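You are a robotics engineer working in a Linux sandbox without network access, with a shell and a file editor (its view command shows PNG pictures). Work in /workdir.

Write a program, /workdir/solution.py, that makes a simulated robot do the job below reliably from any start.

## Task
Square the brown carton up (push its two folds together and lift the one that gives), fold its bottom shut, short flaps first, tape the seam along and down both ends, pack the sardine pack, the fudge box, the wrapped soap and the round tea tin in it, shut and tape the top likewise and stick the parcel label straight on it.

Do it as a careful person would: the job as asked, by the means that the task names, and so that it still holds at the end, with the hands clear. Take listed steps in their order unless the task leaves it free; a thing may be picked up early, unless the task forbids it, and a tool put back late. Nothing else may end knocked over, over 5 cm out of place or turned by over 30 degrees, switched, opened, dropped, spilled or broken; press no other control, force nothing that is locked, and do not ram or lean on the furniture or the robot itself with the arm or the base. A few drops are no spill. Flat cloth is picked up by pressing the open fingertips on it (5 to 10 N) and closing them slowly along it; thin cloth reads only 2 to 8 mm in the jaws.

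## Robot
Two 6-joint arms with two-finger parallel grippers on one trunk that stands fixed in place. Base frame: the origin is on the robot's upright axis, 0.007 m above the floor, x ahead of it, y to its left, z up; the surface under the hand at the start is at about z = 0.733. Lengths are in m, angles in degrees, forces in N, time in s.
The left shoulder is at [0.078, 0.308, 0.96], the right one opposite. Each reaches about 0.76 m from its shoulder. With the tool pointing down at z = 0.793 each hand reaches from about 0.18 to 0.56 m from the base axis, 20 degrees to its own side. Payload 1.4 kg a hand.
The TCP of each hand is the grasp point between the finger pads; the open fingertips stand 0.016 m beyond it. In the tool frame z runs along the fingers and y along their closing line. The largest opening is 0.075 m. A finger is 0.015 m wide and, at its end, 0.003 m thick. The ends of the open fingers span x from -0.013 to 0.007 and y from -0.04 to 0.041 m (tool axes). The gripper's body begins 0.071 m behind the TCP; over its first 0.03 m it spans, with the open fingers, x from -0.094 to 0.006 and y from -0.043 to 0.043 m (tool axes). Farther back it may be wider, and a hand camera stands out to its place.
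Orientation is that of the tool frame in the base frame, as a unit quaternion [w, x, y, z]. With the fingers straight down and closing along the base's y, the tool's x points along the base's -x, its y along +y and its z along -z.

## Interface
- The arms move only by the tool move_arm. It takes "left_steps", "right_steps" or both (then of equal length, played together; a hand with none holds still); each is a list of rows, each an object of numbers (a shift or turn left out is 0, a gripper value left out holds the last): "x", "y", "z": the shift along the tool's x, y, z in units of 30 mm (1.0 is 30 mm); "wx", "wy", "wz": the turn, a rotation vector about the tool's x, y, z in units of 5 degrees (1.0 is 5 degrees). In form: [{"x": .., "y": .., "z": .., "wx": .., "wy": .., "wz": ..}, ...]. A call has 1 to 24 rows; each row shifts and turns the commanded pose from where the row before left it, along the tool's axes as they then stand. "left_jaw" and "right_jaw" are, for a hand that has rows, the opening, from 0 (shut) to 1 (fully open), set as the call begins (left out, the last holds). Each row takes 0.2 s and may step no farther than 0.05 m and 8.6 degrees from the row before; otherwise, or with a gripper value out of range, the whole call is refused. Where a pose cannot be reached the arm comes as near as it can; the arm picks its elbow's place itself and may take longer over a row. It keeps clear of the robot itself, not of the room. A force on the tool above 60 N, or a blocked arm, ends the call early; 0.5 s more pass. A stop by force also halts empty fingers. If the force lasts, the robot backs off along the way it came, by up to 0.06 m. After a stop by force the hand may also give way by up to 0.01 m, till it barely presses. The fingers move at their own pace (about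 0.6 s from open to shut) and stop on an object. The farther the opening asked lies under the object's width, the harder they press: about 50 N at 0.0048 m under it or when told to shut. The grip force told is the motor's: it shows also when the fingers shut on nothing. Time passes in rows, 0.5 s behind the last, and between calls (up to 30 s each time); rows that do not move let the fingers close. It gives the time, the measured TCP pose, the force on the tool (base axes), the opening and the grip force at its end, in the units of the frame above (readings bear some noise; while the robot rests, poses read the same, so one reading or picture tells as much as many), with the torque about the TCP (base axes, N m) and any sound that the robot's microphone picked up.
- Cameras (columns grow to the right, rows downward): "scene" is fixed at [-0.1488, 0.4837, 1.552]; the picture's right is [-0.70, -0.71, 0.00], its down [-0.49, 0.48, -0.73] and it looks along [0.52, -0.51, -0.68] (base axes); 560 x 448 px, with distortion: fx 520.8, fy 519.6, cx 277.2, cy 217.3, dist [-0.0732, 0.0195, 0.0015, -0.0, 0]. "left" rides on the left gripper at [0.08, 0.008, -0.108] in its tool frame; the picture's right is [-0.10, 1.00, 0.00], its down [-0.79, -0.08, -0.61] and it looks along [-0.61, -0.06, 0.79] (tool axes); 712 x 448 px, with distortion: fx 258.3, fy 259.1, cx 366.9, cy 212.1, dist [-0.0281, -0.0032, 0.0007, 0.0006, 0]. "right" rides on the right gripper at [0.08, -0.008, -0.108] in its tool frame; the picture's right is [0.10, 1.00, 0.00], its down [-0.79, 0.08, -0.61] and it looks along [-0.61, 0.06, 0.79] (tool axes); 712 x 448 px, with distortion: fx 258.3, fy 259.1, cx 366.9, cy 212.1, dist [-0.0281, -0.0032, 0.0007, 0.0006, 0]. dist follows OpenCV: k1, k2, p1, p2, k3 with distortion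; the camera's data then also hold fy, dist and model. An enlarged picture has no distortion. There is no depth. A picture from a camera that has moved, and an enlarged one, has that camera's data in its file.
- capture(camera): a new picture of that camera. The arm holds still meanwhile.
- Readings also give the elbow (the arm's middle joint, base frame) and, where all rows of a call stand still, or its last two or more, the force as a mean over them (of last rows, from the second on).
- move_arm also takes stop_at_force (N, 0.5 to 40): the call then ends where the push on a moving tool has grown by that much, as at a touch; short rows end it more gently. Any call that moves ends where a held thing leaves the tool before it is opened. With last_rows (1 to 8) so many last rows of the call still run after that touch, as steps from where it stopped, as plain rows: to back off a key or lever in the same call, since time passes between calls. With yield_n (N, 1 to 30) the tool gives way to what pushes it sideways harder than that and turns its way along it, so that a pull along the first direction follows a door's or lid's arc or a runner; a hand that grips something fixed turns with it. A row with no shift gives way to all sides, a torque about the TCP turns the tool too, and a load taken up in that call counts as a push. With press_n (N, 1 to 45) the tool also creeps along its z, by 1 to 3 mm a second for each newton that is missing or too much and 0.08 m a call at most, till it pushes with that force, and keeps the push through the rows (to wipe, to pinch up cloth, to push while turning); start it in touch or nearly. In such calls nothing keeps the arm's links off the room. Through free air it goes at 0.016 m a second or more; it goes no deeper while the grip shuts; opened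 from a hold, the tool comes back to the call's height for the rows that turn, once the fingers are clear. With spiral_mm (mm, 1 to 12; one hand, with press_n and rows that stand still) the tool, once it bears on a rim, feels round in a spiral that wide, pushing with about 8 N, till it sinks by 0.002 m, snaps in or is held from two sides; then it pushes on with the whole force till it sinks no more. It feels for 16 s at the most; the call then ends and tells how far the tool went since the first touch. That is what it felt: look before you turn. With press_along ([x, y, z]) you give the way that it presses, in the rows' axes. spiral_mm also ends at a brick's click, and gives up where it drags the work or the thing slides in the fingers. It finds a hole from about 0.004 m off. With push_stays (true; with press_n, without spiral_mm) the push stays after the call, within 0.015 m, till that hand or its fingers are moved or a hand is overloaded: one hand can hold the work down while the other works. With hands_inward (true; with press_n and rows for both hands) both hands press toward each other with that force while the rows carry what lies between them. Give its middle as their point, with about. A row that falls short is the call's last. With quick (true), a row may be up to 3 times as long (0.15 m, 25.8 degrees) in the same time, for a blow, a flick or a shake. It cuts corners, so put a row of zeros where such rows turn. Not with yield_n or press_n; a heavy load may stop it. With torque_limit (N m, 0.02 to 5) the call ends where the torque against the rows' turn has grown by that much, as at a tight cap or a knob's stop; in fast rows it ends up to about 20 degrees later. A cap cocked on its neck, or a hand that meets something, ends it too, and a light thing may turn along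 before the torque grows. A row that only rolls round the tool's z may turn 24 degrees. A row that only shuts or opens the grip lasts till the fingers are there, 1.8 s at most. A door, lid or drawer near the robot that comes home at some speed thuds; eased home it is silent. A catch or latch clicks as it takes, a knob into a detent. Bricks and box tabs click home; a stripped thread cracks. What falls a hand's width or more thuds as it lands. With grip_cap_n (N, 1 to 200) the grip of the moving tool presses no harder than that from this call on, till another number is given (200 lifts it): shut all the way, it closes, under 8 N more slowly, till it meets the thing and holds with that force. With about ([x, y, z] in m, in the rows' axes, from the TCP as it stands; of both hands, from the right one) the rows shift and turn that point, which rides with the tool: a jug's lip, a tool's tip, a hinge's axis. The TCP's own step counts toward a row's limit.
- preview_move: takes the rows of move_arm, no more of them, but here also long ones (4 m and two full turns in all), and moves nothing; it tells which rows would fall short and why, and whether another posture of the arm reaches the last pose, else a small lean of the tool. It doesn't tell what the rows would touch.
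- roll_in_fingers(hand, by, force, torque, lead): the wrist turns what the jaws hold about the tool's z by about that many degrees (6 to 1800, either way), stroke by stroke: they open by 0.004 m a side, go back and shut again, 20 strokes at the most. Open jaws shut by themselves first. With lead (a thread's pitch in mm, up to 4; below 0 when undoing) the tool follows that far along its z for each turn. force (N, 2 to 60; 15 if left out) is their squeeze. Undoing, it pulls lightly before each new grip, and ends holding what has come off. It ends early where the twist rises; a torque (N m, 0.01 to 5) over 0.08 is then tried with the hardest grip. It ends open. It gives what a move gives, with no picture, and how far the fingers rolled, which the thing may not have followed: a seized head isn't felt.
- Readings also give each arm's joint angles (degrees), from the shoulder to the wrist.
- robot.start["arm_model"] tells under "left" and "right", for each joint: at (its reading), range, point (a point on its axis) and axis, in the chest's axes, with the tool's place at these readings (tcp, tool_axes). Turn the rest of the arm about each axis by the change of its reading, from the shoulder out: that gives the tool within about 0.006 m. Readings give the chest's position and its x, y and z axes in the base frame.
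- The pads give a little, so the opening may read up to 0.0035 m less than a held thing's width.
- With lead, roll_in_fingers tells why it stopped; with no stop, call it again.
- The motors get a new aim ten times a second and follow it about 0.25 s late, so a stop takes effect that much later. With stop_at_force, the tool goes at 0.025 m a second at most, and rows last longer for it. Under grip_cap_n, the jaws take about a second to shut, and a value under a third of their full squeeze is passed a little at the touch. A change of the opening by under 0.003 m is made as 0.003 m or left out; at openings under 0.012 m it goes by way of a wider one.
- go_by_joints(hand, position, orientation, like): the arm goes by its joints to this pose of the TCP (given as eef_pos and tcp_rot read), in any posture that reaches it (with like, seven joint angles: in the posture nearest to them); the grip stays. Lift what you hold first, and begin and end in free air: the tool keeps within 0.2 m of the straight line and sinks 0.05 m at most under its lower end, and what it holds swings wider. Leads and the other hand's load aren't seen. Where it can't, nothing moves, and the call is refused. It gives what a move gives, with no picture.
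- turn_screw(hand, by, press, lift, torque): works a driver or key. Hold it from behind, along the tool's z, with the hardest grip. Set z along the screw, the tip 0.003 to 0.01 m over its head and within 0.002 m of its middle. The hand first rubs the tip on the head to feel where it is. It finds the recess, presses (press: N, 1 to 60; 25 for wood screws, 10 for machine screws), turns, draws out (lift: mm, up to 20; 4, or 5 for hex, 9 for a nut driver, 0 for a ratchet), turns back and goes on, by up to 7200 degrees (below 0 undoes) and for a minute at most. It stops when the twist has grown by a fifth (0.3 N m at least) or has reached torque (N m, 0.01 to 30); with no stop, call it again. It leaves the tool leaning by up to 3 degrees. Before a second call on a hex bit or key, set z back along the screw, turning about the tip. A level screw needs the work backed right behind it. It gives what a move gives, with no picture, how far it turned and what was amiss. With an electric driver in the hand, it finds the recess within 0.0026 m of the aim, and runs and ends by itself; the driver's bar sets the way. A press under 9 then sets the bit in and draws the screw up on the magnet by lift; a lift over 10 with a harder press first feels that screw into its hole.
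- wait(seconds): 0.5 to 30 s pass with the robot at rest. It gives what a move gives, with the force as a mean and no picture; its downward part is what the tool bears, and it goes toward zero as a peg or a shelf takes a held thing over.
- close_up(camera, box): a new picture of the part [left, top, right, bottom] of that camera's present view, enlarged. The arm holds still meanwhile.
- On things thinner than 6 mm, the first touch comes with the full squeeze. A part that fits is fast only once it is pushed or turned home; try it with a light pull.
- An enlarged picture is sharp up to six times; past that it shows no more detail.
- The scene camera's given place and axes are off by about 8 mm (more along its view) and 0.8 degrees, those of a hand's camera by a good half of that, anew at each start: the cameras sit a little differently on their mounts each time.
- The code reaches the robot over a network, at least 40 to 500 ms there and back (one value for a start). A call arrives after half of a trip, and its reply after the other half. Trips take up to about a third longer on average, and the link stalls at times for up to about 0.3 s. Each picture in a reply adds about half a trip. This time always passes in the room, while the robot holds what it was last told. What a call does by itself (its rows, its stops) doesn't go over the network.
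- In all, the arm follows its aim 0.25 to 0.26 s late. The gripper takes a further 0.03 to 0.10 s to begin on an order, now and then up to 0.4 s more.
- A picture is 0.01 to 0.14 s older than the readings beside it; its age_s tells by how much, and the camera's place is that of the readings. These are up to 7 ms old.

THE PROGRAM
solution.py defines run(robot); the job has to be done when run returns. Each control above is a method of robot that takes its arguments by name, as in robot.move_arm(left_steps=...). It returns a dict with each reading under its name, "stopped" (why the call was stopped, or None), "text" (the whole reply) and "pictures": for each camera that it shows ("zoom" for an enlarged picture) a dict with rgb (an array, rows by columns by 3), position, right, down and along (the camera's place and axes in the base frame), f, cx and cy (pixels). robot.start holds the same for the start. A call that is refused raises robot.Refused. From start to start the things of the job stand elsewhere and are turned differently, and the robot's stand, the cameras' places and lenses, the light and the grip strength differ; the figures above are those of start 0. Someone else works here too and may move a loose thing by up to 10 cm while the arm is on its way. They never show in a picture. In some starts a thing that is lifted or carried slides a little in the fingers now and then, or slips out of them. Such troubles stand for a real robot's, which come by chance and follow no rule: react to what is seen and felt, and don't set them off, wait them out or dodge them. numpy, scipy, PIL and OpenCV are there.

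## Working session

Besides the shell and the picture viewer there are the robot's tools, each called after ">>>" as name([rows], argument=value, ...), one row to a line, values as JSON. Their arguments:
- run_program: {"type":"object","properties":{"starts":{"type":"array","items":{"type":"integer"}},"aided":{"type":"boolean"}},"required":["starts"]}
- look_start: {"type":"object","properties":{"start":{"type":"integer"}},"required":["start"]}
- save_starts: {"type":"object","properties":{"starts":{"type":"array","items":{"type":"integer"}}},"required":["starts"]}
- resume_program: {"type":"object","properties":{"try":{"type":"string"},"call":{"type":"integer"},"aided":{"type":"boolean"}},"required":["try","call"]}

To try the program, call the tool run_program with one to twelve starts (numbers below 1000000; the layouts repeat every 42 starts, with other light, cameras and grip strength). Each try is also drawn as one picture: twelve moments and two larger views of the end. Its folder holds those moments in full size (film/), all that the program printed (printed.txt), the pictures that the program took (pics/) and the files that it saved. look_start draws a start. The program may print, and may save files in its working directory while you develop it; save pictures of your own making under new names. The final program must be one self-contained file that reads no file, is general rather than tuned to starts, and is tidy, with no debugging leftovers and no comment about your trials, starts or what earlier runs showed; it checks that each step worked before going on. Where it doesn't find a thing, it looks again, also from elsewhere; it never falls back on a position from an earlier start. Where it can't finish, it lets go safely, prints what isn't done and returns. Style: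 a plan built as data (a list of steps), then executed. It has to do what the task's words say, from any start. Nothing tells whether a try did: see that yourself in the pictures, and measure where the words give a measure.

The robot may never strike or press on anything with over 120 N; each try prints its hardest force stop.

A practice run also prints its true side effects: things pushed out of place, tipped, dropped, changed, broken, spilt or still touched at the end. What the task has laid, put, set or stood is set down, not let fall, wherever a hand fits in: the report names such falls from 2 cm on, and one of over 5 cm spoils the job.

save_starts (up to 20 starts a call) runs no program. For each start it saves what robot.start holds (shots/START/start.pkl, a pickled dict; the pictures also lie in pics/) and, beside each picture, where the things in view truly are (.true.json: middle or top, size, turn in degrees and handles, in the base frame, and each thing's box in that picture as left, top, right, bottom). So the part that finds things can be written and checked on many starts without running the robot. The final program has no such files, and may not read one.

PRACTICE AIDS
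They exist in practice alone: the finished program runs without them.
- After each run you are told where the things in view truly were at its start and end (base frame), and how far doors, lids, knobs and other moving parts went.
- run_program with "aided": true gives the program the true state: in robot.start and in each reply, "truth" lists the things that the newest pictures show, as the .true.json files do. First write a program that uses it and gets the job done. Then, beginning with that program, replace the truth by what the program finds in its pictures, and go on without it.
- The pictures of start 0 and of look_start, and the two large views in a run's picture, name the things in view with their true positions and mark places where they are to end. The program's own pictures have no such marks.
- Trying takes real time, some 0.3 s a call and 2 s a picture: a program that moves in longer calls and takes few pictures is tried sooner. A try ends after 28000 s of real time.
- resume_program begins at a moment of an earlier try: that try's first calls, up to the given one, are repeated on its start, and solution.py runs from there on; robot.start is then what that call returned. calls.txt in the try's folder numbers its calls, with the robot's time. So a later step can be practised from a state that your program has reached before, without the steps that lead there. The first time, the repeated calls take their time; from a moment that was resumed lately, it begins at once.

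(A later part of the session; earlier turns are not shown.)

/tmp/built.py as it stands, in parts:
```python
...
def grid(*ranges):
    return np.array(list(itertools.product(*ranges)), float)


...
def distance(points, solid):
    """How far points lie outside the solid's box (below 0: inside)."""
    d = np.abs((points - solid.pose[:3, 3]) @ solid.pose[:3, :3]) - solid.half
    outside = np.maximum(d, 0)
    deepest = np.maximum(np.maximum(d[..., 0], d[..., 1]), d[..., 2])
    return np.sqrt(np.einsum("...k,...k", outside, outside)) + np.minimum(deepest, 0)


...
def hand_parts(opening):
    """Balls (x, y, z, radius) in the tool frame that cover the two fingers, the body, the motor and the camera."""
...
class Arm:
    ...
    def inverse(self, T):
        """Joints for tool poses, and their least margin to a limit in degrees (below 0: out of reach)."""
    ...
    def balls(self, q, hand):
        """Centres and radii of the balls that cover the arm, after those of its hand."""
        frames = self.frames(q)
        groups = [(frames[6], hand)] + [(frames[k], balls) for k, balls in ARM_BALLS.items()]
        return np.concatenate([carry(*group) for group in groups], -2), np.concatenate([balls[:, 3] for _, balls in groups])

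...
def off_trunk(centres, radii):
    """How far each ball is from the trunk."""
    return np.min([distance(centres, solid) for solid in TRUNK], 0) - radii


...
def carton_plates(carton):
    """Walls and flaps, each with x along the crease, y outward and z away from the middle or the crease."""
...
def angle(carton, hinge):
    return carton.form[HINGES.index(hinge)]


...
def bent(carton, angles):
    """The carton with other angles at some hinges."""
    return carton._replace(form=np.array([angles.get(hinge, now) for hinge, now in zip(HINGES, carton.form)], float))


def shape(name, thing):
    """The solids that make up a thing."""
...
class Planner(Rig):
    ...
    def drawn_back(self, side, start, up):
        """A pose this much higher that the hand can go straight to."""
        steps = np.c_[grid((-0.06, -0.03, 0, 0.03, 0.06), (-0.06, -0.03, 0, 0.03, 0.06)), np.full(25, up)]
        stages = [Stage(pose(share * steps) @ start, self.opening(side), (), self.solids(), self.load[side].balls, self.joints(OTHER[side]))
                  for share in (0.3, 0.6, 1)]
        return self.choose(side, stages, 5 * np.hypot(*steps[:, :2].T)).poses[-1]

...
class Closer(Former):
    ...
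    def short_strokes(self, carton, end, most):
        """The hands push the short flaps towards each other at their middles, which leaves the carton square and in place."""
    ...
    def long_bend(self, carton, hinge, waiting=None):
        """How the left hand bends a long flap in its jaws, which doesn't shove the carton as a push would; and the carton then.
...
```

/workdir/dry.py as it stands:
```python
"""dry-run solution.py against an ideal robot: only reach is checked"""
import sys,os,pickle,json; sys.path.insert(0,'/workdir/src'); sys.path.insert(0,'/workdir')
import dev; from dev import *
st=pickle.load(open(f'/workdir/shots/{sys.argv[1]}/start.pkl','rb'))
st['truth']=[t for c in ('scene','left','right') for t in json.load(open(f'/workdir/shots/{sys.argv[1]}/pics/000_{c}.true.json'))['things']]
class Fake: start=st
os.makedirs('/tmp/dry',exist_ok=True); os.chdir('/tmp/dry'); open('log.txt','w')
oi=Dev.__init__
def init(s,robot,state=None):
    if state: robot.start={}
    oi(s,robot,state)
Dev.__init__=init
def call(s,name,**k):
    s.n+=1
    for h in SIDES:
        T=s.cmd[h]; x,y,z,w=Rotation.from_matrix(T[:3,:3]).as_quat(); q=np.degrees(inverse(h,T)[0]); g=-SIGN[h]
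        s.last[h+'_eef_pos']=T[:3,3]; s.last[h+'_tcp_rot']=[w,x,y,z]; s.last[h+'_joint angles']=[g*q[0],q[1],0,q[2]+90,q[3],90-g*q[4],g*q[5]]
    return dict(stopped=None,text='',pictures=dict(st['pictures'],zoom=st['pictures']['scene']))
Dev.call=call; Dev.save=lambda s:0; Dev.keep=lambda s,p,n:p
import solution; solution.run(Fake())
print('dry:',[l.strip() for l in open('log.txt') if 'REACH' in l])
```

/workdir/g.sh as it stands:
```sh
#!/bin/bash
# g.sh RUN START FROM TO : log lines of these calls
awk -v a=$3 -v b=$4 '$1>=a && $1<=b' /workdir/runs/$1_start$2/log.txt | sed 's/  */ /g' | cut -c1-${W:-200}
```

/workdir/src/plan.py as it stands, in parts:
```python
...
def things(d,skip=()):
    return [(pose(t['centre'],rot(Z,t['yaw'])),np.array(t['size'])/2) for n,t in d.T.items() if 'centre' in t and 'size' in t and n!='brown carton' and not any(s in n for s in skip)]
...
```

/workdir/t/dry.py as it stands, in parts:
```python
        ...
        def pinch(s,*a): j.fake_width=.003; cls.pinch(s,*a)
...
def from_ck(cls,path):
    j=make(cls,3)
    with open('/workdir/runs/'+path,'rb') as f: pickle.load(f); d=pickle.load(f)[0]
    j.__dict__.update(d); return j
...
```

```bash
cd /workdir; cat p/turner.py; cat > t/x36.py <<'E'
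from dry import *
from job import *
for ck in ('127_start36/ck0277.pkl',):
    j=from_ck(Job,ck)
    hinges,cartons,choices=j.short_strokes(j.carton,'bottom',132)
    back = [n for n, c in enumerate(cartons, 2) if angle(c, hinges[0]) > 90][::-1]
    for c in choices:
        print(c.side,why(c))
        Q,m=j.arms[c.side].inverse(c.poses); print(np.c_[np.degrees(Q),m].round())
        for up in (.05,.08,.11):
            P=j.drawn_back(c.side,c.poses[back[-1]],up); q,m=j.arms[c.side].inverse(P); print(up,np.degrees(q).round(),m.round(),mm(P[:3,3]-c.poses[back[-1]][:3,3]),j.why)
E
cd t; OPENBLAS_NUM_THREADS=1 python3 x36.py; cd ..; W=230 ./g.sh 127 35 385 420;  W=230 ./g.sh 127 34 345 400 | grep -v push
```

```text
from closer import *

# ---------------------------------------------------------------- moving the carton between both hands

CLAMP = 11

# Held at this point of its short walls, the carton swings open end up and hangs aslant. It needs this height to swing.
PIVOT, SWING = np.array([0, 0.022, 0.039]), 0.172


class Turner(Closer):
    """Moves the carton, once its folded flaps have stiffened it, clamped between the shut fingertips."""

    def clamp_for(self, cartons, pivot):
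        """The best way for both hands to press on the short walls, at this point of them, while the carton goes through these states."""
        solids, choices, others = self.solids("carton"), [], ()
        for side in SIDES:
            normals = [SIGN[side] * seam_frame(carton)[:3, 0] for carton in cartons]
            facing = normals[0] @ ANY_TURN
            stages = []
            for carton, normal in zip(cartons, normals):
                turns = rot(Z, heading(normal) - heading(normals[0])) @ ANY_TURN
                poses = tip_at(apply(carton.pose, pivot) + (LENGTH + CARD) / 2 * normal, turns) @ pose(np.tanh(8 * facing) * [0.008, 0.003, 0])
                stages.append(Stage(poses, 0, solids, shape("carton", carton)))
            before, after = (Stage(pose(0.045 * normals[n]) @ stages[n].poses, 0, solids + stages[n].touched) for n in (0, -1))
            stages = [before, *stages, after]
            stages[:len(others)] = [stage._replace(other=q) for stage, q in zip(stages, others)]
            choices.append(self.choose(side, stages, 3 * (facing[:, 2] + 0.75) ** 2 + 4 * np.maximum(0, np.abs(facing[:, 0]) - 0.6)))
            others = self.arms[side].inverse(choices[-1].poses)[0]
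        return choices

    def slide(self, goals):
        """Slide the clamped carton over the table. The hands stay as far apart as they are, and push onward against its friction."""
        ends = {side: apply(goal, TIP) for side, goal in goals.items()}
        span, wanted = self.point("left") - self.point("right"), ends["left"] - ends["right"]
        inward = (np.linalg.norm(span) * unit(wanted) - wanted) / 2
        push = {side: np.tanh((ends[side] + SIGN[side] * inward - self.point(side)) / 0.01) - SIGN[side] * (CLAMP + 2) * unit(span) for side in SIDES}
        self.creep({side: pose(SIGN[side] * inward) @ goal for side, goal in goals.items()}, 0.005, 3, 6, speed=0.05, rest=3, push=push)

    def clamp_through(self, cartons, choices):
        """Clamp the carton, take it through its states, and let it go."""
        self.come_to(choices)
        self.check_still(cartons[0], 0.008)
        self.creep({c.side: blend(c.poses[0], c.poses[1], np.array([0.75])) for c in choices}, 0.003, 2, 4, speed=0.06)
        self.move({c.side: c.poses[1] for c in choices}, GENTLY)
        for n, carton in enumerate(cartons):
            along, goals = seam_frame(carton)[:3, 0], {c.side: c.poses[n + 1] for c in choices}
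            if n and self.packed:
                self.slide(goals)
            else:
                self.load = {side: Load(weight=(0 < n < len(cartons) - 1) * CARTON_WEIGHT / 2) for side in SIDES}
                self.creep(goals, 0.006, 1 + (n > 0), 4, speed=0.05, rest=3, push={side: -SIGN[side] * CLAMP * along for side in SIDES})
            self.things["carton"] = carton
            self.shoot("scene")  #D
            peek("truth", (mm(carton.pose[:3, 3] - self.table * Z), [(mm(self.lag(s)), self.effort(s).round()) for s in SIDES]))  #D
            if np.linalg.norm(self.point("left") - self.point("right")) < LENGTH - 0.025:
                raise Failed("the carton slipped from between the hands")
        self.ease(*SIDES)
        self.move({c.side: c.poses[-1] for c in choices}, 0.06)
        self.step_back()

    def shift(self, carton, places, costs, further_cost=lambda there: 0):
        """Move the carton by the best of these poses, the first of which leaves it in place. Packed, it is slid; else it is lifted."""
        def plan(n):
            if n == 0:
                return further_cost(carton), ([], [])
            goal = places[n] @ carton.pose
            way = blend(carton.pose, goal, np.array([0.5])) if self.packed else pose(0.012 * Z) @ blend(carton.pose, goal, np.array([0, 1]))
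            cartons = [carton._replace(pose=P) for P in (carton.pose, *way, goal)]
            further = further_cost(cartons[-1])
            if further > staying:
                return np.inf, None
            choices = self.clamp_for(cartons, -0.005 * Z if self.packed else np.sign(goal[2, 2]) * 0.012 * Z)
            return max(FAIR, *(c.cost for c in choices)) - FAIR + further, (cartons, choices)

        staying = further_cost(carton) + max(0, costs[0])
        cartons, choices = cheapest_of(costs, plan)[1] or ([], [])
        log("   shift", costs[0], further_cost(carton), costs.min(), *((why(*choices), mm(cartons[-1].pose[:2, 3]), heading(cartons[-1].pose[:3, 0]), further_cost(cartons[-1])) if cartons else ()))  #D
        if cartons:
            self.clamp_through(cartons, choices)
            far, turned = gap(self.watch().pose, cartons[-1].pose)
            if far > 0.02 or turned > 4.5 or further_cost(self.carton) > further_cost(cartons[-1]) + 1.5:
                raise Failed("the carton is not where it was put")

    def set_handy(self, attempt, yaw=FOLDING, **options):
        """Move the carton to where the hands can best work on it, with its length at this heading, unless it stands about so."""
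        carton = self.watch()
        places, cost = self.work_spots([carton], yaw, 0.0125)
        cost[0] -= 0.6 + attempt ** 2
        self.shift(carton, places, cost, **options)

    def turn_over(self, attempt):
        """Lift the carton by its open end, so that it swings round, and set it down on its taped bottom."""
        carton = self.watch()
        if carton.pose[2, 2] > 0.9:
            return
        upright = resting(carton._replace(pose=ground(carton.pose, 0)), self.table)
        places, cost = self.work_spots([upright])

        def plan(n):
            goal, way = places[n // 2] @ upright.pose, (1, -1)[n % 2]
            pivot, edge = PIVOT * [1, way, 1], np.array([0, -way * (WIDTH + CARD) / 2, -(HEIGHT + CARD) / 2])
            landing = goal @ pose(edge, rot(X, way * np.array([38, 26, 13, 0]))) @ pose(-edge)
            swings = pose([*apply(carton.pose, pivot)[:2], self.table + SWING], upright.pose[:3, :3] @ rot(X, way * np.array([32, -10, 80, 120]))) @ pose(-pivot)
            cartons = [carton._replace(pose=P) for P in (carton.pose, swings[0], pose(0.02 * Z) @ landing[0], *landing)]
            choices = self.clamp_for(cartons, pivot)
            room = self.crowding(np.r_[swings, landing], shape("carton", carton._replace(pose=pose())), self.solids("carton"), 0.025, 1).max()
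            return room + sum(c.cost for c in choices), (cartons, choices)

        cost, (cartons, choices) = cheapest_of(np.repeat(cost, 2) + np.random.default_rng(attempt).uniform(0, 0.3, 2 * len(cost)), plan, 10)
        log("   turn", cost, why(*choices), mm(cartons[-1].pose[:2, 3]), heading(cartons[-1].pose[:3, 0]))  #D
        self.clamp_through(cartons, choices)
        if self.find_carton().pose[2, 2] < 0.9:
            raise Failed("the carton did not land on its bottom")
left [('l', np.float64(0.4))]
[[-48.  24. -28.  58.  -4. -15.  23.]
 [-49.  25. -15.  44.  -4. -16.  36.]
 [-49.  28. -18.  44.  -4. -16.  33.]
 [-49.  31. -21.  44.  -3. -16.  29.]
 [-51.  35. -26.  47.   0. -16.  24.]
 [-52.  39. -30.  49.   3. -16.  21.]
 [-53.  42. -33.  51.   6. -16.  18.]
 [-54.  45. -35.  52.   9. -16.  16.]
 [-54.  44. -32.  49.   9. -16.  19.]
 [-54.  43. -28.  45.   9. -16.  23.]
 [-54.  42. -23.  42.   9. -16.  28.]]
0.05 [-49.  32. -26.  54.   7. -12.] 24.0 [ 0. 60. 50.] ('left', np.float64(8.92), 'margin', 19, 'lack', array([1.4, 1.5, 0. ]), 'q', array([-53.,  40., -32.,  52.,   9., -15.]))
0.08 [-60.  40. -46.  68.  12. -21.] 9.0 [-60.   0.  80.] ('left', np.float64(9.88), 'margin', 9, 'lack', array([1.5, 1.2, 0.5]), 'q', array([-56.,  42., -37.,  56.,  10., -17.]))
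0.11 [-56.  26. -31.  66.  10. -17.] 20.0 [-60.  60. 110.] ('left', np.float64(10.37), 'margin', 19, 'lack', array([1.6, 0. , 0. ]), 'q', array([-54.,  38., -32.,  55.,  10., -16.]))
right [('r', np.float64(1.0))]
[[ -3.  20. -24.  73.  25. -74.  13.]
 [ -1.  16.  -5.  58.  25. -72.  29.]
 [  0.  14.  -0.  55.  24. -70.  32.]
 [  2.  13.   2.  53.  23. -69.  33.]
 [  4.  17.  -2.  58.  22. -70.  28.]
 [  5.  21.  -6.  63.  21. -70.  23.]
 [  6.  26. -11.  68.  19. -71.  18.]
 [  7.  32. -17.  73.  18. -73.  13.]
 [  7.  32. -14.  71.  18. -73.  16.]
 [  7.  32. -13.  69.  18. -73.  18.]
 [  6.  33. -12.  67.  18. -74.  19.]]
0.05 [ 18.  20. -11.  76.  18. -62.] 10.0 [-60.  60.  50.] ('right', np.float64(7.62), 'margin', 10, 'lack', array([1.3, 0.1, 0. ]), 'q', array([ 10.,  28., -14.,  74.,  18., -70.]))
0.08 [ 18.  21. -19.  83.  18. -62.] 3.0 [-60.  60.  80.] ('right', np.float64(8.08), 'margin', 3, 'lack', array([1.2, 0. , 0. ]), 'q', array([ 10.,  28., -16.,  76.,  18., -70.]))
0.11 [ 18.  23. -30.  91.  18. -62.] -5.0 [-60.  60. 110.] ('right', np.float64(23.31), 'margin', -5, 'lack', array([0.8, 0. , 0. ]), 'q', array([ 10.,  28., -18.,  78.,  18., -70.]))
385 push 2 5.49 (([-1 1 -3] [0 0 -6]))
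386 (91) TRUE [449 -228 138] yaw 117 roll -180 pitch 0 c 88 top [0 0 -0 -0] bot [90 90 90 -0]
390 seen carton 0.83/0.83 349 [451 -232 137] yaw 117 roll -180 pitch 0 c 88 top [0 3 0 2] bot [89 88 89 1] ERR [1 -4 -0] -0.1 [-0 0 3 0 2 -1 -2 -1 1]
390 long (front bottom) ((l 1.5))
395 seen carton 0.78/0.78 305 [449 -229 138] yaw 117 roll -180 pitch 0 c 89 top [1 2 0 2] bot [89 91 89 -1] ERR [0 -2 0] -0.2 [0 1 2 0 2 -1 0 -1 -1]
402 (bent 3 [-3 0 -3] [-1 2 -5]) TRUE [448 -226 138] yaw 116 roll -180 pitch 0 c 88 top [0 -0 -0 -0] bot [90 90 90 70]
403 FAILED fold_long the right arm cannot go that way (fold_long:233 shut_long:212 let_rise:188 move:181)
406 at failure TRUE [448 -226 138] yaw 116 roll 180 pitch 0 c 88 top [0 -0 -0 -0] bot [90 89 90 70]
418 seen carton 0.75/0.75 580 [405 -232 136] yaw 113 roll -180 pitch 0 c 88 top [2 5 0 1] bot [93 54 89 39] ERR [3 -3 -1] -0.2 [0 2 5 0 0 5 0 -0 -1]
347 seen carton 0.84/0.84 592 [411 -206 135] yaw 119 roll -180 pitch 0 c 89 top [1 1 0 1] bot [31 -1 32 2] ERR [2 -6 -1] -0.7 [1 0 0 0 1 1 -0 2 2]
347 STEP 6 crease_short | sim 544 wall 690 cpu 72
353 seen carton 0.84/0.84 594 [411 -206 134] yaw 119 roll -180 pitch 0 c 89 top [1 1 0 2] bot [31 -1 32 2] ERR [2 -6 -1] -0.7 [1 0 -0 0 1 1 0 2 1]
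353 short ((l 0.5) (r 1.4))
360 seen carton 0.86/0.86 541 [413 -204 135] yaw 119 roll 180 pitch 0 c 89 top [2 2 0 2] bot [30 -1 31 0] ERR [4 -4 -0] -0.6 [1 1 1 0 1 0 -0 1 0]
366 (56 57) TRUE [409 -201 136] yaw 120 roll 180 pitch 0 c 88 top [1 1 -0 1] bot [60 -1 53 0]
370 (81 82) TRUE [410 -200 136] yaw 120 roll 180 pitch 0 c 88 top [1 1 -0 1] bot [91 -1 82 0]
374 (107 107) TRUE [410 -200 136] yaw 120 roll -180 pitch 0 c 88 top [1 1 -0 1] bot [118 -1 107 0]
377 (132 132) TRUE [410 -200 136] yaw 120 roll -180 pitch 0 c 88 top [1 1 -0 1] bot [137 -1 129 0]
378 FAILED fold_short the right arm cannot go that way (fold_short:178 move:181)
381 at failure TRUE [410 -200 136] yaw 120 roll -180 pitch 0 c 88 top [1 1 -0 1] bot [137 -1 130 0]
392 seen carton 0.86/0.86 462 [427 -235 136] yaw 117 roll 180 pitch 0 c 89 top [3 2 0 1] bot [81 -1 79 -0] ERR [2 -3 0] -0.9 [1 1 1 0 1 -1 0 -0 -0]
398 seen carton 0.86/0.86 461 [427 -235 136] yaw 117 roll 180 pitch 0 c 89 top [2 2 0 1] bot [81 -2 79 -0] ERR [2 -4 0] -0.8 [1 1 1 0 1 -1 -1 -0 -0]
```

```bash
cd /workdir; W=200 ./g.sh 127 37 1060 1125 | grep -v "push [0-9]"; echo;  W=200 ./g.sh 127 41 1255 1290 | grep -v "push [0-9]"
```

```text
1062 (52 52) TRUE [430 -207 51] yaw 117 roll 0 pitch 0 c 90 top [51 1 49 1] bot [90 90 90 90]
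1065 (73 74) TRUE [430 -207 51] yaw 117 roll 0 pitch 0 c 90 top [74 1 71 1] bot [90 90 90 90]
1068 (95 95) TRUE [430 -207 51] yaw 117 roll 0 pitch 0 c 90 top [99 1 94 1] bot [90 90 90 90]
1073 (116 116) TRUE [430 -206 51] yaw 117 roll 0 pitch 0 c 90 top [121 1 119 1] bot [90 90 90 90]
1080 seen carton 0.81/0.81 493 [432 -207 52] yaw 117 roll 0 pitch 0 c 90 top [70 2 68 0] bot [90 90 90 90] ERR [2 -1 1] 0.1 [-0 -1 0 -1 -1 0 -0 0 -0]
1080 STEP 19 fold_short | sim 1589 wall 2048 cpu 263
1086 seen carton 0.81/0.81 493 [432 -207 52] yaw 117 roll 0 pitch 0 c 90 top [70 2 68 0] bot [90 90 90 90] ERR [2 -1 1] 0 [-0 -1 0 -0 -1 0 -0 0 -0]
1086 long (back top) ((l 2.4) (right 4.43 margin 25 lack [0 1 0 1] q [2 31 -3 63 46 77]))
1092 seen carton 0.85/0.85 376 [433 -206 53] yaw 117 roll 0 pitch 0 c 90 top [71 1 69 0] bot [90 90 90 90] ERR [3 0 2] -0.1 [-0 0 0 1 -1 0 -0 0 -0]
1100 call move_arm None (the right forearm leant on something, up to 5 N)
1101 call move_arm None (the right forearm leant on something, up to 7 N)
1102 call move_arm None (the right forearm leant on something, up to 7 N)
1103 call move_arm None (the right forearm leant on something, up to 7 N)
1104 call move_arm None (the right forearm leant on something, up to 7 N)
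1107 (bent 3 [-4 1 -1] [-2 3 -4]) TRUE [431 -205 51] yaw 118 roll 0 pitch 0 c 90 top [88 70 89 -3] bot [90 90 90 90]
1110 seen carton 0.85/0.85 245 [432 -206 52] yaw 118 roll 0 pitch 0 c 90 top [89 68 88 -3] bot [90 90 90 90] ERR [2 -1 1] -0 [0 0 -2 -1 1 0 -0 0 -0]
1122 (91) TRUE [431 -206 51] yaw 118 roll 0 pitch 0 c 90 top [90 90 90 -1] bot [90 90 90 90]

1260 seen carton 0.77/0.77 472 [396 -211 53] yaw 116 roll 0 pitch 0 c 90 top [68 1 70 0] bot [90 90 90 90] ERR [4 -1 -2] -0.5 [-0 -1 0 -1 -0 0 -0 1 -0]
1260 STEP 19 fold_short | sim 2010 wall 2499 cpu 340
1266 seen carton 0.77/0.77 472 [396 -211 53] yaw 116 roll 0 pitch 0 c 90 top [68 1 70 1] bot [90 90 90 90] ERR [4 -1 -2] -0.5 [-0 -1 0 -1 -0 0 -0 1 -0]
1266 long (back top) ((left 2.93 margin 9 lack [0 0 0 0 0.5 0] q [-66 8 33 -21 1 -2]) (right 4.31 margin 28 lack [0 1 0 1] q [2 23 8 60 46 78]))
1273 seen carton 0.77/0.77 396 [396 -210 53] yaw 116 roll 0 pitch 0 c 90 top [68 0 72 1] bot [90 90 90 90] ERR [4 -0 -2] -0.3 [-0 -0 -1 1 1 0 -0 1 -0]
1280 call move_arm None (the right forearm leant on something, up to 5 N)
1281 call move_arm None (the right forearm leant on something, up to 6 N)
1282 call move_arm None (the right forearm leant on something, up to 7 N)
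1283 call move_arm None (the right forearm leant on something, up to 8 N)
1284 call move_arm None (the right forearm leant on something, up to 8 N)
1286 (bent 3 [-1 -1 -1] [0 0 -5]) TRUE [394 -210 55] yaw 115 roll 0 pitch 0 c 90 top [89 70 89 -1] bot [90 90 90 90]
1289 seen carton 0.79/0.79 243 [396 -211 53] yaw 115 roll 0 pitch 0 c 90 top [89 69 89 0] bot [90 90 90 90] ERR [2 -1 -1] -0.2 [-0 0 -2 1 1 0 -0 1 -0]
```

```bash
cd /workdir; cat > t/x36.py <<'E'
from dry import *
from job import *
for ck in ('127_start37/ck1080.pkl','127_start41/ck1260.pkl','127_start31/'+sorted(f for f in os.listdir('/workdir/runs/127_start31') if f[:2]=='ck')[18]):
    j=from_ck(Job,ck)
    hinge=('back','top')
    (pinch,c),after=j.long_bend(j.carton,hinge)
    lean, twist, off = grid(range(-12, 13, 4), range(-20, 21, 4), (0.014, 0.02, 0.026, 0.032, 0.038))[c.index]
    print(why(pinch,c),lean,twist,off)
    q=j.arms['right'].inverse(c.poses[1])[0]
    C,r=j.arms['right'].balls(q,np.vstack(hand_parts(0)))
    pl=carton_plates(bent(j.carton,{hinge:50}))
    for w in LONG:
        d=distance(C,pl[w,'top'])-r; print(w,mm(d[24:]),mm(d[:24].min()))
    print('trunk',mm(off_trunk(C,r).min()),'table',mm((C[:,2]-r-j.table).min()),{n:mm(min((distance(C,so)-r).min() for so in shape(n,t))) for n,t in j.things.items()})
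    for ql in j.arms['left'].inverse(pinch.poses[[1,3]])[0]:
        D,s=j.arms['left'].balls(ql,np.vstack(hand_parts(0))); print('other',mm((np.linalg.norm(C[:,None]-D,axis=2)-s-r[:,None]).min()))
E
cd t; sed -i '1i import os' x36.py; OPENBLAS_NUM_THREADS=1 python3 x36.py; grep -h "long (" ../runs/127_start*/log.txt | grep "right\|(r " | sed 's/.*long/long/' | cut -c1-200 | head -30
```

```text
[('l', np.float64(2.4)), ('right', np.float64(4.39), 'margin', 25, 'lack', array([0., 1., 0., 1.]), 'q', array([ 2., 31., -3., 63., 46., 77.]))] 8.0 -16.0 0.038
back [  7.  60.   1.  53.  18.  55.   5.  12.  25.  56.  67.  79.  91.  99. 230. 237. 252. 255. 228. 182. 133. 224.  79.  78.  51.] 29.0
front [ 72.  17.  76.  20.  79.  24.  42.  51.  61.  65.  68.  73.  80.  80. 357. 334. 320. 305. 258. 208. 150. 261.  81.  39.   0.] 28.0
trunk 110.0 table 98.0 {'carton': np.float64(-13.0), 'leaflet': np.float64(248.0), 'feeder': np.float64(355.0), 'tape gun': np.float64(144.0)}
other 100.0
other 71.0
[('left', np.float64(2.9), 'margin', 9, 'lack', array([0. , 0. , 0. , 0. , 0.5, 0. ]), 'q', array([-66.,   8.,  33., -21.,   1.,  -2.])), ('right', np.float64(4.28), 'margin', 28, 'lack', array([0., 1., 0., 1.]), 'q', array([ 2., 23.,  8., 60., 46., 78.]))] 8.0 -16.0 0.038
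back [  7.  60.   1.  53.  18.  55.   4.  12.  25.  56.  67.  79.  91.  98. 211. 228. 251. 263. 233. 186. 135. 230.  79.  78.  51.] 29.0
front [ 72.  17.  76.  20.  79.  24.  42.  51.  61.  65.  68.  73.  80.  80. 334. 319. 315. 310. 260. 209. 152. 263.  82.  40.   1.] 28.0
trunk 114.0 table 99.0 {'carton': np.float64(-15.0), 'leaflet': np.float64(266.0), 'feeder': np.float64(99.0), 'tape gun': np.float64(275.0)}
other 99.0
other 70.0
[('left', np.float64(2.68), 'margin', 13, 'lack', array([0. , 0. , 0. , 0. , 0.5, 0. ]), 'q', array([-64.,  13.,  30., -23.,   2.,  -2.])), ('right', np.float64(4.03), 'margin', 23, 'lack', array([0., 1., 0., 1.]), 'q', array([ 1., 31., -1., 65., 46., 68.]))] 12.0 -12.0 0.038
back [  1.  56.   2.  52.  21.  56.   3.  10.  23.  51.  62.  73.  84.  91. 222. 231. 248. 253. 227. 181. 131. 222.  77.  74.  46.] 24.0
front [ 77.  21.  77.  21.  77.  21.  43.  52.  62.  70.  75.  80.  87.  88. 348. 327. 315. 302. 256. 206. 148. 258.  80.  37.   1.] 33.0
trunk 111.0 table 97.0 {'carton': np.float64(-12.0), 'leaflet': np.float64(224.0), 'feeder': np.float64(228.0), 'tape gun': np.float64(187.0)}
other 93.0
other 67.0
long (back bottom) ((left 2.57 margin 25 lack [0 0 0 0.1 0.6 0] q [-39 10 13 -2 -21 2]) (right 4.49 margin 5 lack [0 0.8 0 0.8] q [-3 15 2 83 44 72]))
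long (back top) ((left 2.7 margin 12 lack [0 0 0 0 0.5 0] q [-64 13 30 -23 2 -2]) (right 4.07 margin 23 lack [0 1 0 1] q [1 31 -1 65 46 68]))
long (back bottom) ((left 2.76 margin 18 lack [0 0 0 0.2 0.6 0] q [-32 10 13 -0 -29 10]) (right 3.42 margin 8 lack [0 0.8 0 0.8] q [4 22 -8 80 46 67]))
long (front top) ((left 3.53 margin 5 lack [0 0 0 0 0.5 0.5] q [-39 19 21 -19 -18 7]) (right 2.94 margin 14 lack [0 0.8 0 0.8] q [-2 31 -1 74 43 65]))
long (back bottom) ((l 2.1) (right 4.95 margin 7 lack [0 0.9 0 0.9] q [-4 26 -12 79 45 80]))
long (back top) ((left 2.94 margin 10 lack [0 0 0 0.1 0.5 0] q [-62 12 31 -23 -2 -1]) (right 4.16 margin 22 lack [0 1 0 1] q [2 36 -9 64 47 72]))
long (back bottom) ((l 2.4) (right 4.41 margin 4 lack [0 0.8 0 0.8] q [-6 22 -6 84 45 66]))
long (back top) ((left 2.88 margin 9 lack [0 0 0 0 0.5 0] q [-65 14 30 -24 2 -3]) (right 3.98 margin 26 lack [0 0.9 0 0.9] q [1 30 3 62 46 68]))
long (back bottom) ((left 2.69 margin 27 lack [0 0 0 0.1 0.6 0] q [-36 25 -10 7 -27 10]) (right 7.43 margin 7 lack [0.1 1.2 0.1 1.2] q [-5 25 -14 81 46 76]))
long (front top) ((left 3.76 margin 14 lack [0 0 0 0.5 0.8 0] q [-37 24 4 5 -22 15]) (r 2.5))
long (front bottom) ((l 2.1) (right 21.1 margin 0 lack [0 1.2 0 1.2] q [-7 38 -31 87 46 69]))
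long (front bottom) ((l 2.1) (right 20.6 margin -1 lack [0 1.1 0 1.1] q [-7 38 -32 87 46 70]))
long (front bottom) ((l 2.1) (right 20.4 margin 0 lack [0 1.2 0 1.2] q [-7 38 -32 87 46 70]))
long (front bottom) ((l 2.1) (right 20 margin 0 lack [0 1.1 0 1.1] q [-7 38 -32 86 46 71]))
long (back bottom) ((l 2.2) (right 11.5 margin 2 lack [0.2 1.5 0.2 1.5] q [-11 28 -16 84 46 65]))
long (back bottom) ((l 2.4) (right 11.5 margin 3 lack [0.2 1.5 0.2 1.5] q [-11 28 -16 83 46 66]))
long (back bottom) ((l 2.3) (right 3.36 margin 8 lack [0 0.8 0 0.8] q [2 20 -4 80 46 67]))
long (back top) ((l 2.4) (right 4.43 margin 25 lack [0 1 0 1] q [2 31 -3 63 46 77]))
long (back bottom) ((left 2.54 margin 25 lack [0 0 0 0.1 0.6 0] q [-37 22 -4 5 -25 9]) (right 6.91 margin 6 lack [0.1 1.2 0.1 1.2] q [-4 25 -12 81 46 75]))
long (back top) ((left 2.78 margin 11 lack [0 0 0 0 0.5 0] q [-62 9 33 -21 -3 -1]) (right 4.38 margin 26 lack [0 1 0 1] q [3 31 -3 61 46 80]))
long (back bottom) ((l 2.5) (right 3.38 margin 7 lack [0 0.7 0 0.7] q [3 20 -3 79 46 66]))
long (back top) ((left 3.29 margin 7 lack [0 0 0 0 0.5 0] q [-65 10 35 -24 2 -2]) (right 4.3 margin 25 lack [0 1 0 1] q [2 31 -1 61 45 77]))
long (back bottom) ((l 2.5) (right 3.97 margin 3 lack [0 0.7 0 0.7] q [-3 13 2 85 44 70]))
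long (front top) ((left 3.07 margin 7 lack [0 0 0 0 0.5 0] q [-42 14 25 -18 -16 5]) (right 2.73 margin 16 lack [0 0.8 0 0.8] q [-3 22 10 72 44 59]))
long (back bottom) ((left 2.56 margin 24 lack [0 0 0 0.1 0.6 0] q [-39 6 16 -0 -21 3]) (right 4.24 margin 5 lack [0 0.8 0 0.8] q [-0 13 2 83 45 69]))
long (back top) ((left 2.93 margin 9 lack [0 0 0 0 0.5 0] q [-66 8 33 -21 1 -2]) (right 4.31 margin 28 lack [0 1 0 1] q [2 23 8 60 46 78]))
```

```bash
cd /workdir; cat p/taper.py; W=170 ./g.sh 127 35 418 640
```

```text
from gunner import *

# ---------------------------------------------------------------- taping

# The roller's way: along the seam and above it, the gun's backward lean, and the push along the seam and upward.
# It goes lightly round the edges, where a push would make it jump.
END = LENGTH / 2 + CARD / 2 + ROLLER
TAPE_WAY = np.array([(-END - 0.05, -0.03, 12, 0, 0), (-END - 0.004, -0.067, 12, 0, 0), (-END, -0.067, 12, 6.2, 0), (-END, -0.011, 12, 6.2, 0),
                     (-END, -0.013, 12, 1, 0), (-END + 0.002, 0.015, 14, 0.5, 0), (-0.107, ROLLER + 0.002, 16, 0.5, 0),
                     (-0.107, ROLLER, 16, 0.5, -6), (-0.114, ROLLER, 16, 0, -6), (0.009, ROLLER, 16, 0.7, -6),
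                     (0.091, ROLLER, -25, 0.7, -6), (0.112, ROLLER, -30, 0, -6), (0.112, ROLLER, -30, 0, -1), (END + 0.002, 0.012, -40, 0, 0),
                     (END + 0.002, -0.012, -45, 0, 0), (END, -0.012, -45, -5.4, 0), (END, -0.066, -45, -5.4, 0), (END + 0.004, -0.066, -45, 0, 0),
                     (END + 0.045, -0.066, -31, 0, 0)])

# The tape is heard to pay out once for each such length. The roller goes by these, since sounds close together are heard as one.
RIP = 0.02

# The way's stretches: from which row to which, and how often the tape is heard if it sticks all along: one way, and to and fro.
UP_WALL, OVER_EDGE, FIRST_HALF = (0, 3, 3, 3), (3, 8, 0, 0), (8, 9, 6, 11)
SECOND_HALF, DOWN_WALL, CUT = (9, 11, 5, 9), (11, 16, 3, 3), (16, 18, 0, 0)
HANDOVER = SECOND_HALF[0]

# The left hand holds first on both long flaps, then beside the seam; steeply and with both pads, else it slides or digs in.
# The jaws' opening; and the choices for the far fingertip's place along and across the seam, and the hand's heading, tilt and roll.
FIRST_HOLD = OPEN, grid((0.065, 0.08), [-OPEN / 2], [0], range(0, 37, 4), [180])
SECOND_HOLD = 0.055, grid((0.06, 0.08, 0.1), [-0.074], range(45, 91, 5), range(31, 48, 4), [0])


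def gun_poses(S, way):
    return S @ pose(way[:, :1] * X + way[:, 1:2] * Z, rot(Y, -way[:, 2]) @ axes(Y, -Z))


class Taper(Gunner):
    """Tapes a seam with the gun in the right hand, while the left one holds the carton."""

    def taping(self):
        """The errand of taking the gun in a grip that reaches all along the seam."""
        grips, prefer = gun_grips(True)
        stages = [Stage(gun @ GUN_HOLD @ grips @ turn(Y, slid), 0, ()) for gun in gun_poses(seam_frame(self.carton), TAPE_WAY) for slid in (-3, 3)]
        prefer = prefer + np.minimum(2 * self.rate("right", stages, stay=0), DOABLE)
        return Errand("tape gun", grips, prefer - prefer.min())

    def hold_for(self, S, moments, opening, choices):
        """The left hand's best way to press on the shut carton while the gun passes."""
        along, _, head, tilt, roll = choices.T
        turns, solids = rot(Z, -head) @ rot(Y, 180 + tilt) @ rot(Z, roll), self.solids("carton", "tape gun")
        poses = S @ tip_at(choices[:, :3] * [1, 1, 0] + opening / 2 * np.abs(turns[:, :, 1]) * [-1, 1, 0], turns)
        stages = [Stage(P, opening, solids + gun, other=q) for P, some in ((pose(0.075 * Z) @ poses, moments[:1]), (poses, moments)) for gun, q in some]
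        return self.choose("left", stages, ((tilt - 25) / 30) ** 2 + np.maximum(0, tilt - 39) / 5 + 10 * (along - along.min()))

    def tape_plan(self, carton, grip):
        """The right hand's way with the gun, and the left hand's two holds."""
        S, held = seam_frame(carton), balls_round(shape("tape gun", Thing(pose())), grip)
        guns = gun_poses(S, TAPE_WAY)
        way = self.choose("right", [Stage(gun @ grip, 0.022, self.solids("carton", "tape gun"), held=held) for gun in guns], stay=0)
        bulk = [solid._replace(half=np.add(solid.half, 0.012 * bool(solid.colour))) for solid in shape("tape gun", Thing(pose()))]
        passing = [(moved(gun, bulk), q) for gun, q in zip(guns, self.arms["right"].inverse(way.poses)[0])][HANDOVER:]
        return way, self.hold_for(S, passing[:1], *FIRST_HOLD), self.hold_for(S, passing, *SECOND_HOLD)

    def set_for_taping(self, attempt, end):
        """Set the carton so that the gun gets all along its seam. If the gun is in the hand already, it is put back for this only at need."""
        def cost(carton, grip=GUN_HOLD @ gun_grips(True)[0][2]):
            return max(0, np.dot([choice.cost for choice in self.tape_plan(carton, grip)], [3, 1, 1]) - 3.5)

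        if self.load["right"].name:
            folded = flap_angles(self.watch(free=["left"]), LONG, end).min() > AJAR - 5
            if folded and cost(self.carton, inv(self.load["right"].thing.pose)) < 2 * FAIR:
                return
            self.return_gun(0)
            if not folded:
                raise Failed("a long flap has risen")
        elif self.gun_amiss()[0] > 0.1 and attempt < 2:
            self.return_gun(0)
        self.set_handy(attempt, TAPING, further_cost=cost)

    def roll(self, S, way):
        """Run the roller through these rows of its way. Where it presses, it follows the card as that yields, and is held back if it runs ahead."""
        grip, plane = inv(self.load["right"].thing.pose), S[:3, :3:2]
        for start, goal in zip(way, way[1:]):
            for step in np.linspace(start, goal, max(1, round(np.linalg.norm((goal - start)[:2]) / RIP + 0.2)) + 1)[1:]:
                gun, push, inward = gun_poses(S, step[None])[0], plane @ step[3:], plane @ np.sign(np.trunc(step[3:] / 3))
                sunk = np.clip((self.point("right") - gun[:3, 3]) @ inward, -0.006, 0.014) if self.push["right"] @ inward > 3 else 0.006
                onward = plane @ np.sign(np.trunc((goal - start)[:2] / 0.01)) * inward.any()
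                gun = pose(sunk * inward + 0.8 * min(0, self.lag("right") @ onward) * onward) @ gun
                heard = len(self.sounds)  #D
                self.creep({"right": gun @ grip}, 0.004, 2, 4, {"right": unit(push)}, speed=0.04, push={"right": push})
                log("     roll", mm(step[:2]), mm(apply(inv(S), self.point("right"))), (self.effort("right") @ S[:3, :3]).round(), self.sounds[heard:].replace("heard: ", ""))  #D
                if self.opening("right") < 0.012:
                    raise Failed("the tape gun slipped out of the jaws")
                if inward.any() and np.linalg.norm(self.lag("right") @ S[:3, :3] / [0.032, 0.02, 0.032]) > 1:
                    raise Failed("the tape gun's roller left its way")

    def lay_tape(self, S, *stretches):
        """Roll along stretches, and to and fro over each, more firmly, if too little tape paid out. Gives whether it stuck all along."""
        stuck = True
        for first, last, once, twice in stretches:
            way = TAPE_WAY[first:last + 1]
            self.roll(S, way)
            log("   rips", self.sounds.count("rip"), "of", once)  #D
            firm, lacking = way[np.abs(way[:, 3:] - way[-1, 3:]).max(1) < 1] * [1, 1, 1, 1.25, 1.4], self.sounds.count("rip") < once
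            on_wall = np.abs(firm[:, 3:4]) > 1
            for _ in range(2):
                if lacking:
                    firm, self.sounds = firm + on_wall * [0, 0.003, 0, 0, 0], ""
                    self.roll(S, [*(np.where(on_wall, 1, [1, 1, 1, -1, 1]) * firm)[::-1], *firm])
                    log("   again", self.sounds.count("rip"))  #D
                    lacking = self.sounds.count("rip") < twice
            stuck, self.sounds = stuck and not lacking, ""
        return stuck

    def tape(self, attempt, end):
        """Press the long flaps shut, and lay tape up one end of the carton, along the seam and down the other end."""
        self.shut.discard(end)
        if not self.load["right"].name:
            self.take_gun(self.taping())
        for _ in range(2):
            way, first, second = self.tape_plan(self.watch(free=["left"]), inv(self.load["right"].thing.pose))
            log("   tape", why(way, first, second))  #D
            self.come_to([way, first], (None, OPEN))
            self.check_held("right")
        self.move({"left": pose(0.035 * Z) @ first.poses[1]}, 0.05)
        self.creep({"left": first.poses[1]}, 0.005, 2, loose={"left": Z}, speed=GENTLY, push={"left": -20 * Z})
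        carton = self.watch(bent(self.carton, {(wall, end): 90 for wall in WALLS}), free=())
        if flap_angles(carton, LONG, end).min() < 78:
            raise Failed("the long flaps did not go down")
        S, self.things["carton"] = seam_frame(carton), bent(carton, {(wall, end): 90 for wall in WALLS})
        self.shut.add(end)
        self.load["right"] = self.load["right"]._replace(point=self.load["right"].thing.pose[:3, 3])
        self.sounds = ""
        stuck = self.lay_tape(S, UP_WALL, OVER_EDGE, FIRST_HALF)
        self.ease(*SIDES, right=-6 * Z)
        self.move({"left": first.poses[0]}, 0.05)
        second = self.tape_plan(self.watch(free=()), inv(self.load["right"].thing.pose))[2]
        log("   second", why(second))  #D
        self.come_to([second], SECOND_HOLD[:1])
        self.move({"left": pose(0.03 * Z) @ second.poses[1]})
        self.creep({"left": second.poses[1]}, 0.004, 2, loose={"left": Z}, speed=0.035)
        self.move({"left": second.poses[1]}, rest=3, push={"left": (0.7 * len(self.packed) - 20) * Z})
        S = seam_frame(self.watch(free=()))
        stuck &= self.lay_tape(S, SECOND_HALF, DOWN_WALL, CUT)
        self.load["right"] = self.load["right"]._replace(point=TIP)
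        self.lift_off("left")
        log("   lifted off", mm(self.lag("left")), self.effort("left").round())  #D
        self.lookout("left", S[:3, 3], 0.5, 0.45)
        if not stuck:
            raise Failed("the tape did not stick all along")
418 seen carton 0.75/0.75 580 [405 -232 136] yaw 113 roll -180 pitch 0 c 88 top [2 5 0 1] bot [93 54 89 39] ERR [3 -3 -1] -0.2 [0 2 5 0 0 5 0 -0 -1]
424 seen carton 0.75/0.75 574 [405 -232 137] yaw 113 roll -180 pitch 0 c 88 top [2 4 0 1] bot [87 54 88 40] ERR [3 -3 -1] -0.2 [0 2 4 0 1 -2 0 -1 0]
424 STEP 7 fold_short | sim 701 wall 947 cpu 103
430 seen carton 0.75/0.75 571 [405 -232 137] yaw 113 roll -180 pitch 0 c 88 top [2 3 0 1] bot [86 53 88 40] ERR [3 -3 -1] -0.2 [0 2 3 0 1 -2 0 -1 0]
430 STEP 8 fold_long | sim 701 wall 957 cpu 105
436 seen carton 0.75/0.75 573 [405 -232 137] yaw 113 roll -180 pitch 0 c 88 top [2 3 0 1] bot [87 54 88 40] ERR [3 -3 -0] -0.3 [0 2 3 0 1 -2 0 -1 0]
436 shift 8.14 36.9 1.76 ((l 0) (r 0.9)) [433 -185] 128 0.429
443 seen carton 0.83/0.83 333 [404 -232 137] yaw 113 roll -180 pitch 0 c 88 top [2 3 -0 1] bot [87 53 88 38] ERR [2 -3 -1] -0.2 [0 2 3 0 0 -1 -1 -1 -2]
448 ([405 -232 137] (([-4 2 -0] [4 -9 1]) ([1 -4 2] [-2 9 -0]))) TRUE [402 -228 139] yaw 113 roll -180 pitch 0 c 88 top [0 -0 -0 1] bot [89 53 89 40]
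450 ([405 -232 149] (([-2 4 -1] [4 -9 0]) ([-1 -3 -4] [-2 10 -1]))) TRUE [402 -229 153] yaw 114 roll 179 pitch -1 c 88 top [0 -0 -0 1] bot [89 53 89 40]
453 ([433 -185 149] (([-4 2 -2] [6 -8 0]) ([0 -3 -2] [-5 8 -0]))) TRUE [430 -183 154] yaw 129 roll 178 pitch -1 c 88 top [0 -0 -0 1] bot [89 53 89 40]
455 ([433 -185 137] (([-2 1 0] [6 -8 0]) ([3 -4 3] [-4 8 0]))) TRUE [428 -182 139] yaw 129 roll 180 pitch 0 c 88 top [0 -0 -0 1] bot [89 53 89 40]
462 seen carton 0.82/0.82 577 [430 -186 136] yaw 129 roll -180 pitch 0 c 88 top [1 1 1 1] bot [87 54 88 39] ERR [2 -3 -1] -0.1 [0 1 1 1 1 -2 1 -1 -0]
462 STEP 9 set_for_taping | sim 773 wall 1053 cpu 127
465 pick tape gun ((r 1.6))
470 seen tape gun 0.68/0.68 296 [570 -747 30] 2 ERR [6 -2 -1] 0.9 []
474 gripped tape gun 22 22 57.2
475 lifted 22 56.4
478 held tape gun 0.523 227 [-0 -1 2] [0 -1 0] (ERR [6 -5 1] roller [7 -7 -1])
481 seen carton 0.84/0.84 407 [430 -187 135] yaw 129 roll -180 pitch 1 c 87 top [0 1 1 2] bot [88 54 89 39] ERR [2 -4 -3] -0.2 [-0 0 0 1 1 -1 0 -0 -0]
481 tape ((r 0) (l 0.5) (left 3.78 margin 8 lack [0 0 0.8 0.7 0.7 0.4 0.5 0.5 0.1 0.1 0] q [-32 48 -48 78 -37 -110]))
489 held tape gun 0.492 172 [6 -0 -3] [0 2 0] (ERR [3 1 -1] roller [2 0 -1])
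492 seen carton 0.79/0.79 252 [428 -186 135] yaw 129 roll 180 pitch 0 c 87 top [0 1 1 2] bot [87 53 87 39] ERR [0 -4 -2] -0.2 [-0 0 1 1 1 -2 -1 -2 -1]
492 tape ((r 0) (l 0.4) (left 3.79 margin 8 lack [0 0 0.8 0.7 0.7 0.4 0.5 0.5 0.1 0.1 0] q [-32 47 -47 78 -37 -110]))
499 held tape gun 0.474 178 [1 -0 0] [-0 -0 0] (ERR [3 1 -1] roller [3 1 -1])
501 strain left:(147 27) 9
504 seen carton 0.83/0.83 166 [431 -185 135] yaw 129 roll -180 pitch 1 c 88 top [0 2 1 2] bot [90 88 90 89] ERR [3 -5 -3] -0.2 [1 0 0 1 2 0 -1 -0 -1]
505 roll [-172 -42] [-169 2 -43] [-0 -1 -0] 
506 roll [-156 -55] [-155 3 -55] [0 -2 -1] 
508 roll [-141 -67] [-143 -1 -68] [0 -1 -1] 
509 roll [-137 -67] [-127 -0 -65] [6 -2 -2] 
510 roll [-137 -48] [-128 1 -54] [7 -2 -1] 
512 roll [-137 -30] [-127 0 -29] [6 -1 -1] rip
513 roll [-137 -11] [-127 1 -9] [6 -2 -1] rip
513 rips 2 of 3
515 roll [-137 -27] [-126 -1 -24] [8 -2 -3] rip
516 roll [-137 -45] [-126 -1 -42] [8 -2 -3] rip
518 roll [-137 -64] [-125 -1 -61] [8 -2 -3] 
519 roll [-137 -64] [-125 -1 -60] [8 -2 -3] 
520 roll [-137 -45] [-125 1 -50] [8 -2 -2] 
521 roll [-137 -27] [-124 0 -28] [8 -2 -2] rip
522 roll [-137 -8] [-123 1 -10] [8 -2 -2] rip
522 again 4
523 roll [-137 -13] [-137 -0 -16] [1 -1 -0] 
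524 roll [-136 1] [-130 -2 4] [1 -1 -2] 
525 roll [-135 15] [-126 -1 16] [0 -1 -1] 
526 roll [-121 15] [-115 -1 14] [1 -1 -2] rip
527 roll [-107 15] [-97 -1 14] [0 -1 -1] 
529 roll [-107 13] [-102 -0 11] [1 -1 -9] 
530 roll [-114 13] [-110 -0 11] [-0 -0 -7] 
530 rips 1 of 0
532 roll [-94 13] [-102 -1 13] [1 -2 -8] 
534 roll [-73 13] [-73 -1 12] [1 -1 -8] riprip
535 roll [-53 13] [-54 -1 12] [1 -1 -8] 
536 roll [-32 13] [-32 -0 12] [1 -1 -7] rip, rip
537 roll [-11 13] [-10 -0 12] [1 -1 -8] rip
538 roll [9 13] [11 1 12] [1 -2 -8] rip
538 rips 6 of 6
543 seen carton 0.83/0.83 185 [431 -187 135] yaw 129 roll -180 pitch 0 c 88 top [-0 2 1 2] bot [90 90 90 90] ERR [3 -6 -3] -0.2 [0 -0 1 1 1 0 -0 -0 -0]
543 second ((left 3.8 margin 8 lack [0 0 0.8 0.7 0.7 0.4 0.5 0.5 0.1 0.1 0] q [-32 47 -48 78 -37 -110]))
549 strain left:(141 27) 5
552 seen carton 0.80/0.80 182 [431 -185 135] yaw 129 roll -180 pitch 0 c 88 top [-0 2 1 2] bot [90 90 90 90] ERR [3 -5 -3] 0 [0 -0 1 1 2 -0 -0 -0 -0]
553 roll [30 13] [29 0 12] [1 -1 -7] rip
554 roll [50 13] [49 0 13] [1 -1 -7] rip
555 roll [70 13] [70 0 13] [1 -0 -6] rip
556 roll [91 13] [92 2 13] [0 -0 -6] rip
558 roll [112 13] [106 3 13] [2 2 -3] 
558 rips 4 of 5
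559 roll [91 13] [97 0 13] [-1 -0 -9] 
560 roll [70 13] [69 -2 13] [-0 0 -8] rip
561 roll [50 13] [49 -2 12] [-1 -0 -9] rip
562 roll [30 13] [29 -1 12] [-0 -2 -10] rip
563 roll [9 13] [12 -0 11] [-0 -1 -10] rip
565 roll [9 13] [13 1 11] [1 -1 -9] 
566 roll [30 13] [25 0 12] [1 -2 -10] 
567 roll [50 13] [50 -1 12] [1 -1 -9] rip, rip
568 roll [70 13] [72 -1 13] [1 0 -8] rip
570 roll [91 13] [91 -2 13] [1 0 -8] rip
572 roll [112 13] [102 1 12] [2 2 -7] 
572 again 8
573 roll [91 13] [97 1 13] [-1 -0 -9] 
574 roll [70 13] [71 -1 12] [-1 -0 -9] rip
575 roll [50 13] [51 -2 12] [-1 -1 -9] rip
576 roll [30 13] [33 -1 12] [-1 -1 -9] rip
578 roll [9 13] [8 0 11] [-0 -1 -9] rip
579 roll [9 13] [12 1 11] [1 -1 -9] 
580 roll [30 13] [26 -1 12] [1 -2 -11] rip
581 roll [50 13] [50 1 12] [1 -2 -10] rip
582 roll [70 13] [73 -0 13] [1 -0 -9] rip
583 roll [91 13] [91 2 12] [1 0 -8] rip
585 roll [112 13] [105 2 12] [1 1 -7] 
585 again 8
587 roll [112 13] [116 -3 15] [0 1 -0] 
588 roll [126 12] [126 -2 19] [1 1 1] 
590 roll [139 12] [137 -1 15] [0 0 -1] 
591 roll [139 -12] [139 -1 -12] [0 0 -0] rip
592 roll [137 -12] [134 0 -12] [-8 -3 -3] rip
593 roll [137 -30] [134 -2 -26] [-6 -1 -2] rip
594 roll [137 -48] [135 -1 -45] [-6 -1 -1] rip
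595 roll [137 -66] [135 -1 -65] [-5 -0 -1] 
595 rips 4 of 3
597 roll [141 -66] [144 -3 -67] [0 1 0] 
599 roll [162 -66] [163 0 -68] [1 2 1] 
600 roll [182 -66] [182 0 -67] [1 2 1] 
600 rips 0 of 0
602 lifted off [-1 0 -7] [1 -1 -1]
603 FAILED tape the tape did not stick all along (tape:146)
606 at failure TRUE [428 -181 138] yaw 129 roll -180 pitch 0 c 88 top [0 1 -0 1] bot [90 90 90 90]
619 seen carton 0.72/0.72 431 [430 -185 136] yaw 129 roll -180 pitch 1 c 88 top [0 1 1 3] bot [90 90 90 90] ERR [2 -5 -2] -0.3 [-0 0 0 1 2 -0 -0 -0 -0]
625 seen carton 0.72/0.72 431 [430 -186 135] yaw 129 roll -180 pitch 1 c 88 top [0 1 1 3] bot [90 90 90 90] ERR [2 -5 -2] -0.3 [-0 0 -0 1 2 -0 -0 -0 -0]
625 STEP 9 set_for_taping | sim 996 wall 1388 cpu 143
631 seen carton 0.73/0.73 430 [430 -185 135] yaw 129 roll -180 pitch 1 c 87 top [1 1 1 4] bot [90 89 87 87] ERR [2 -4 -3] -0.4 [-0 1 -0 1 2 0 -1 -3 -3]
631 tape ((r 0) (l 0.5) (left 3.79 margin 8 lack [0 0 0.8 0.7 0.7 0.4 0.5 0.5 0.1 0.1 0] q [-32 47 -47 78 -37 -110]))
639 held tape gun 0.486 171 [-1 0 -1] [-0 0 0] (ERR [3 1 -0] roller [2 2 -0])
```

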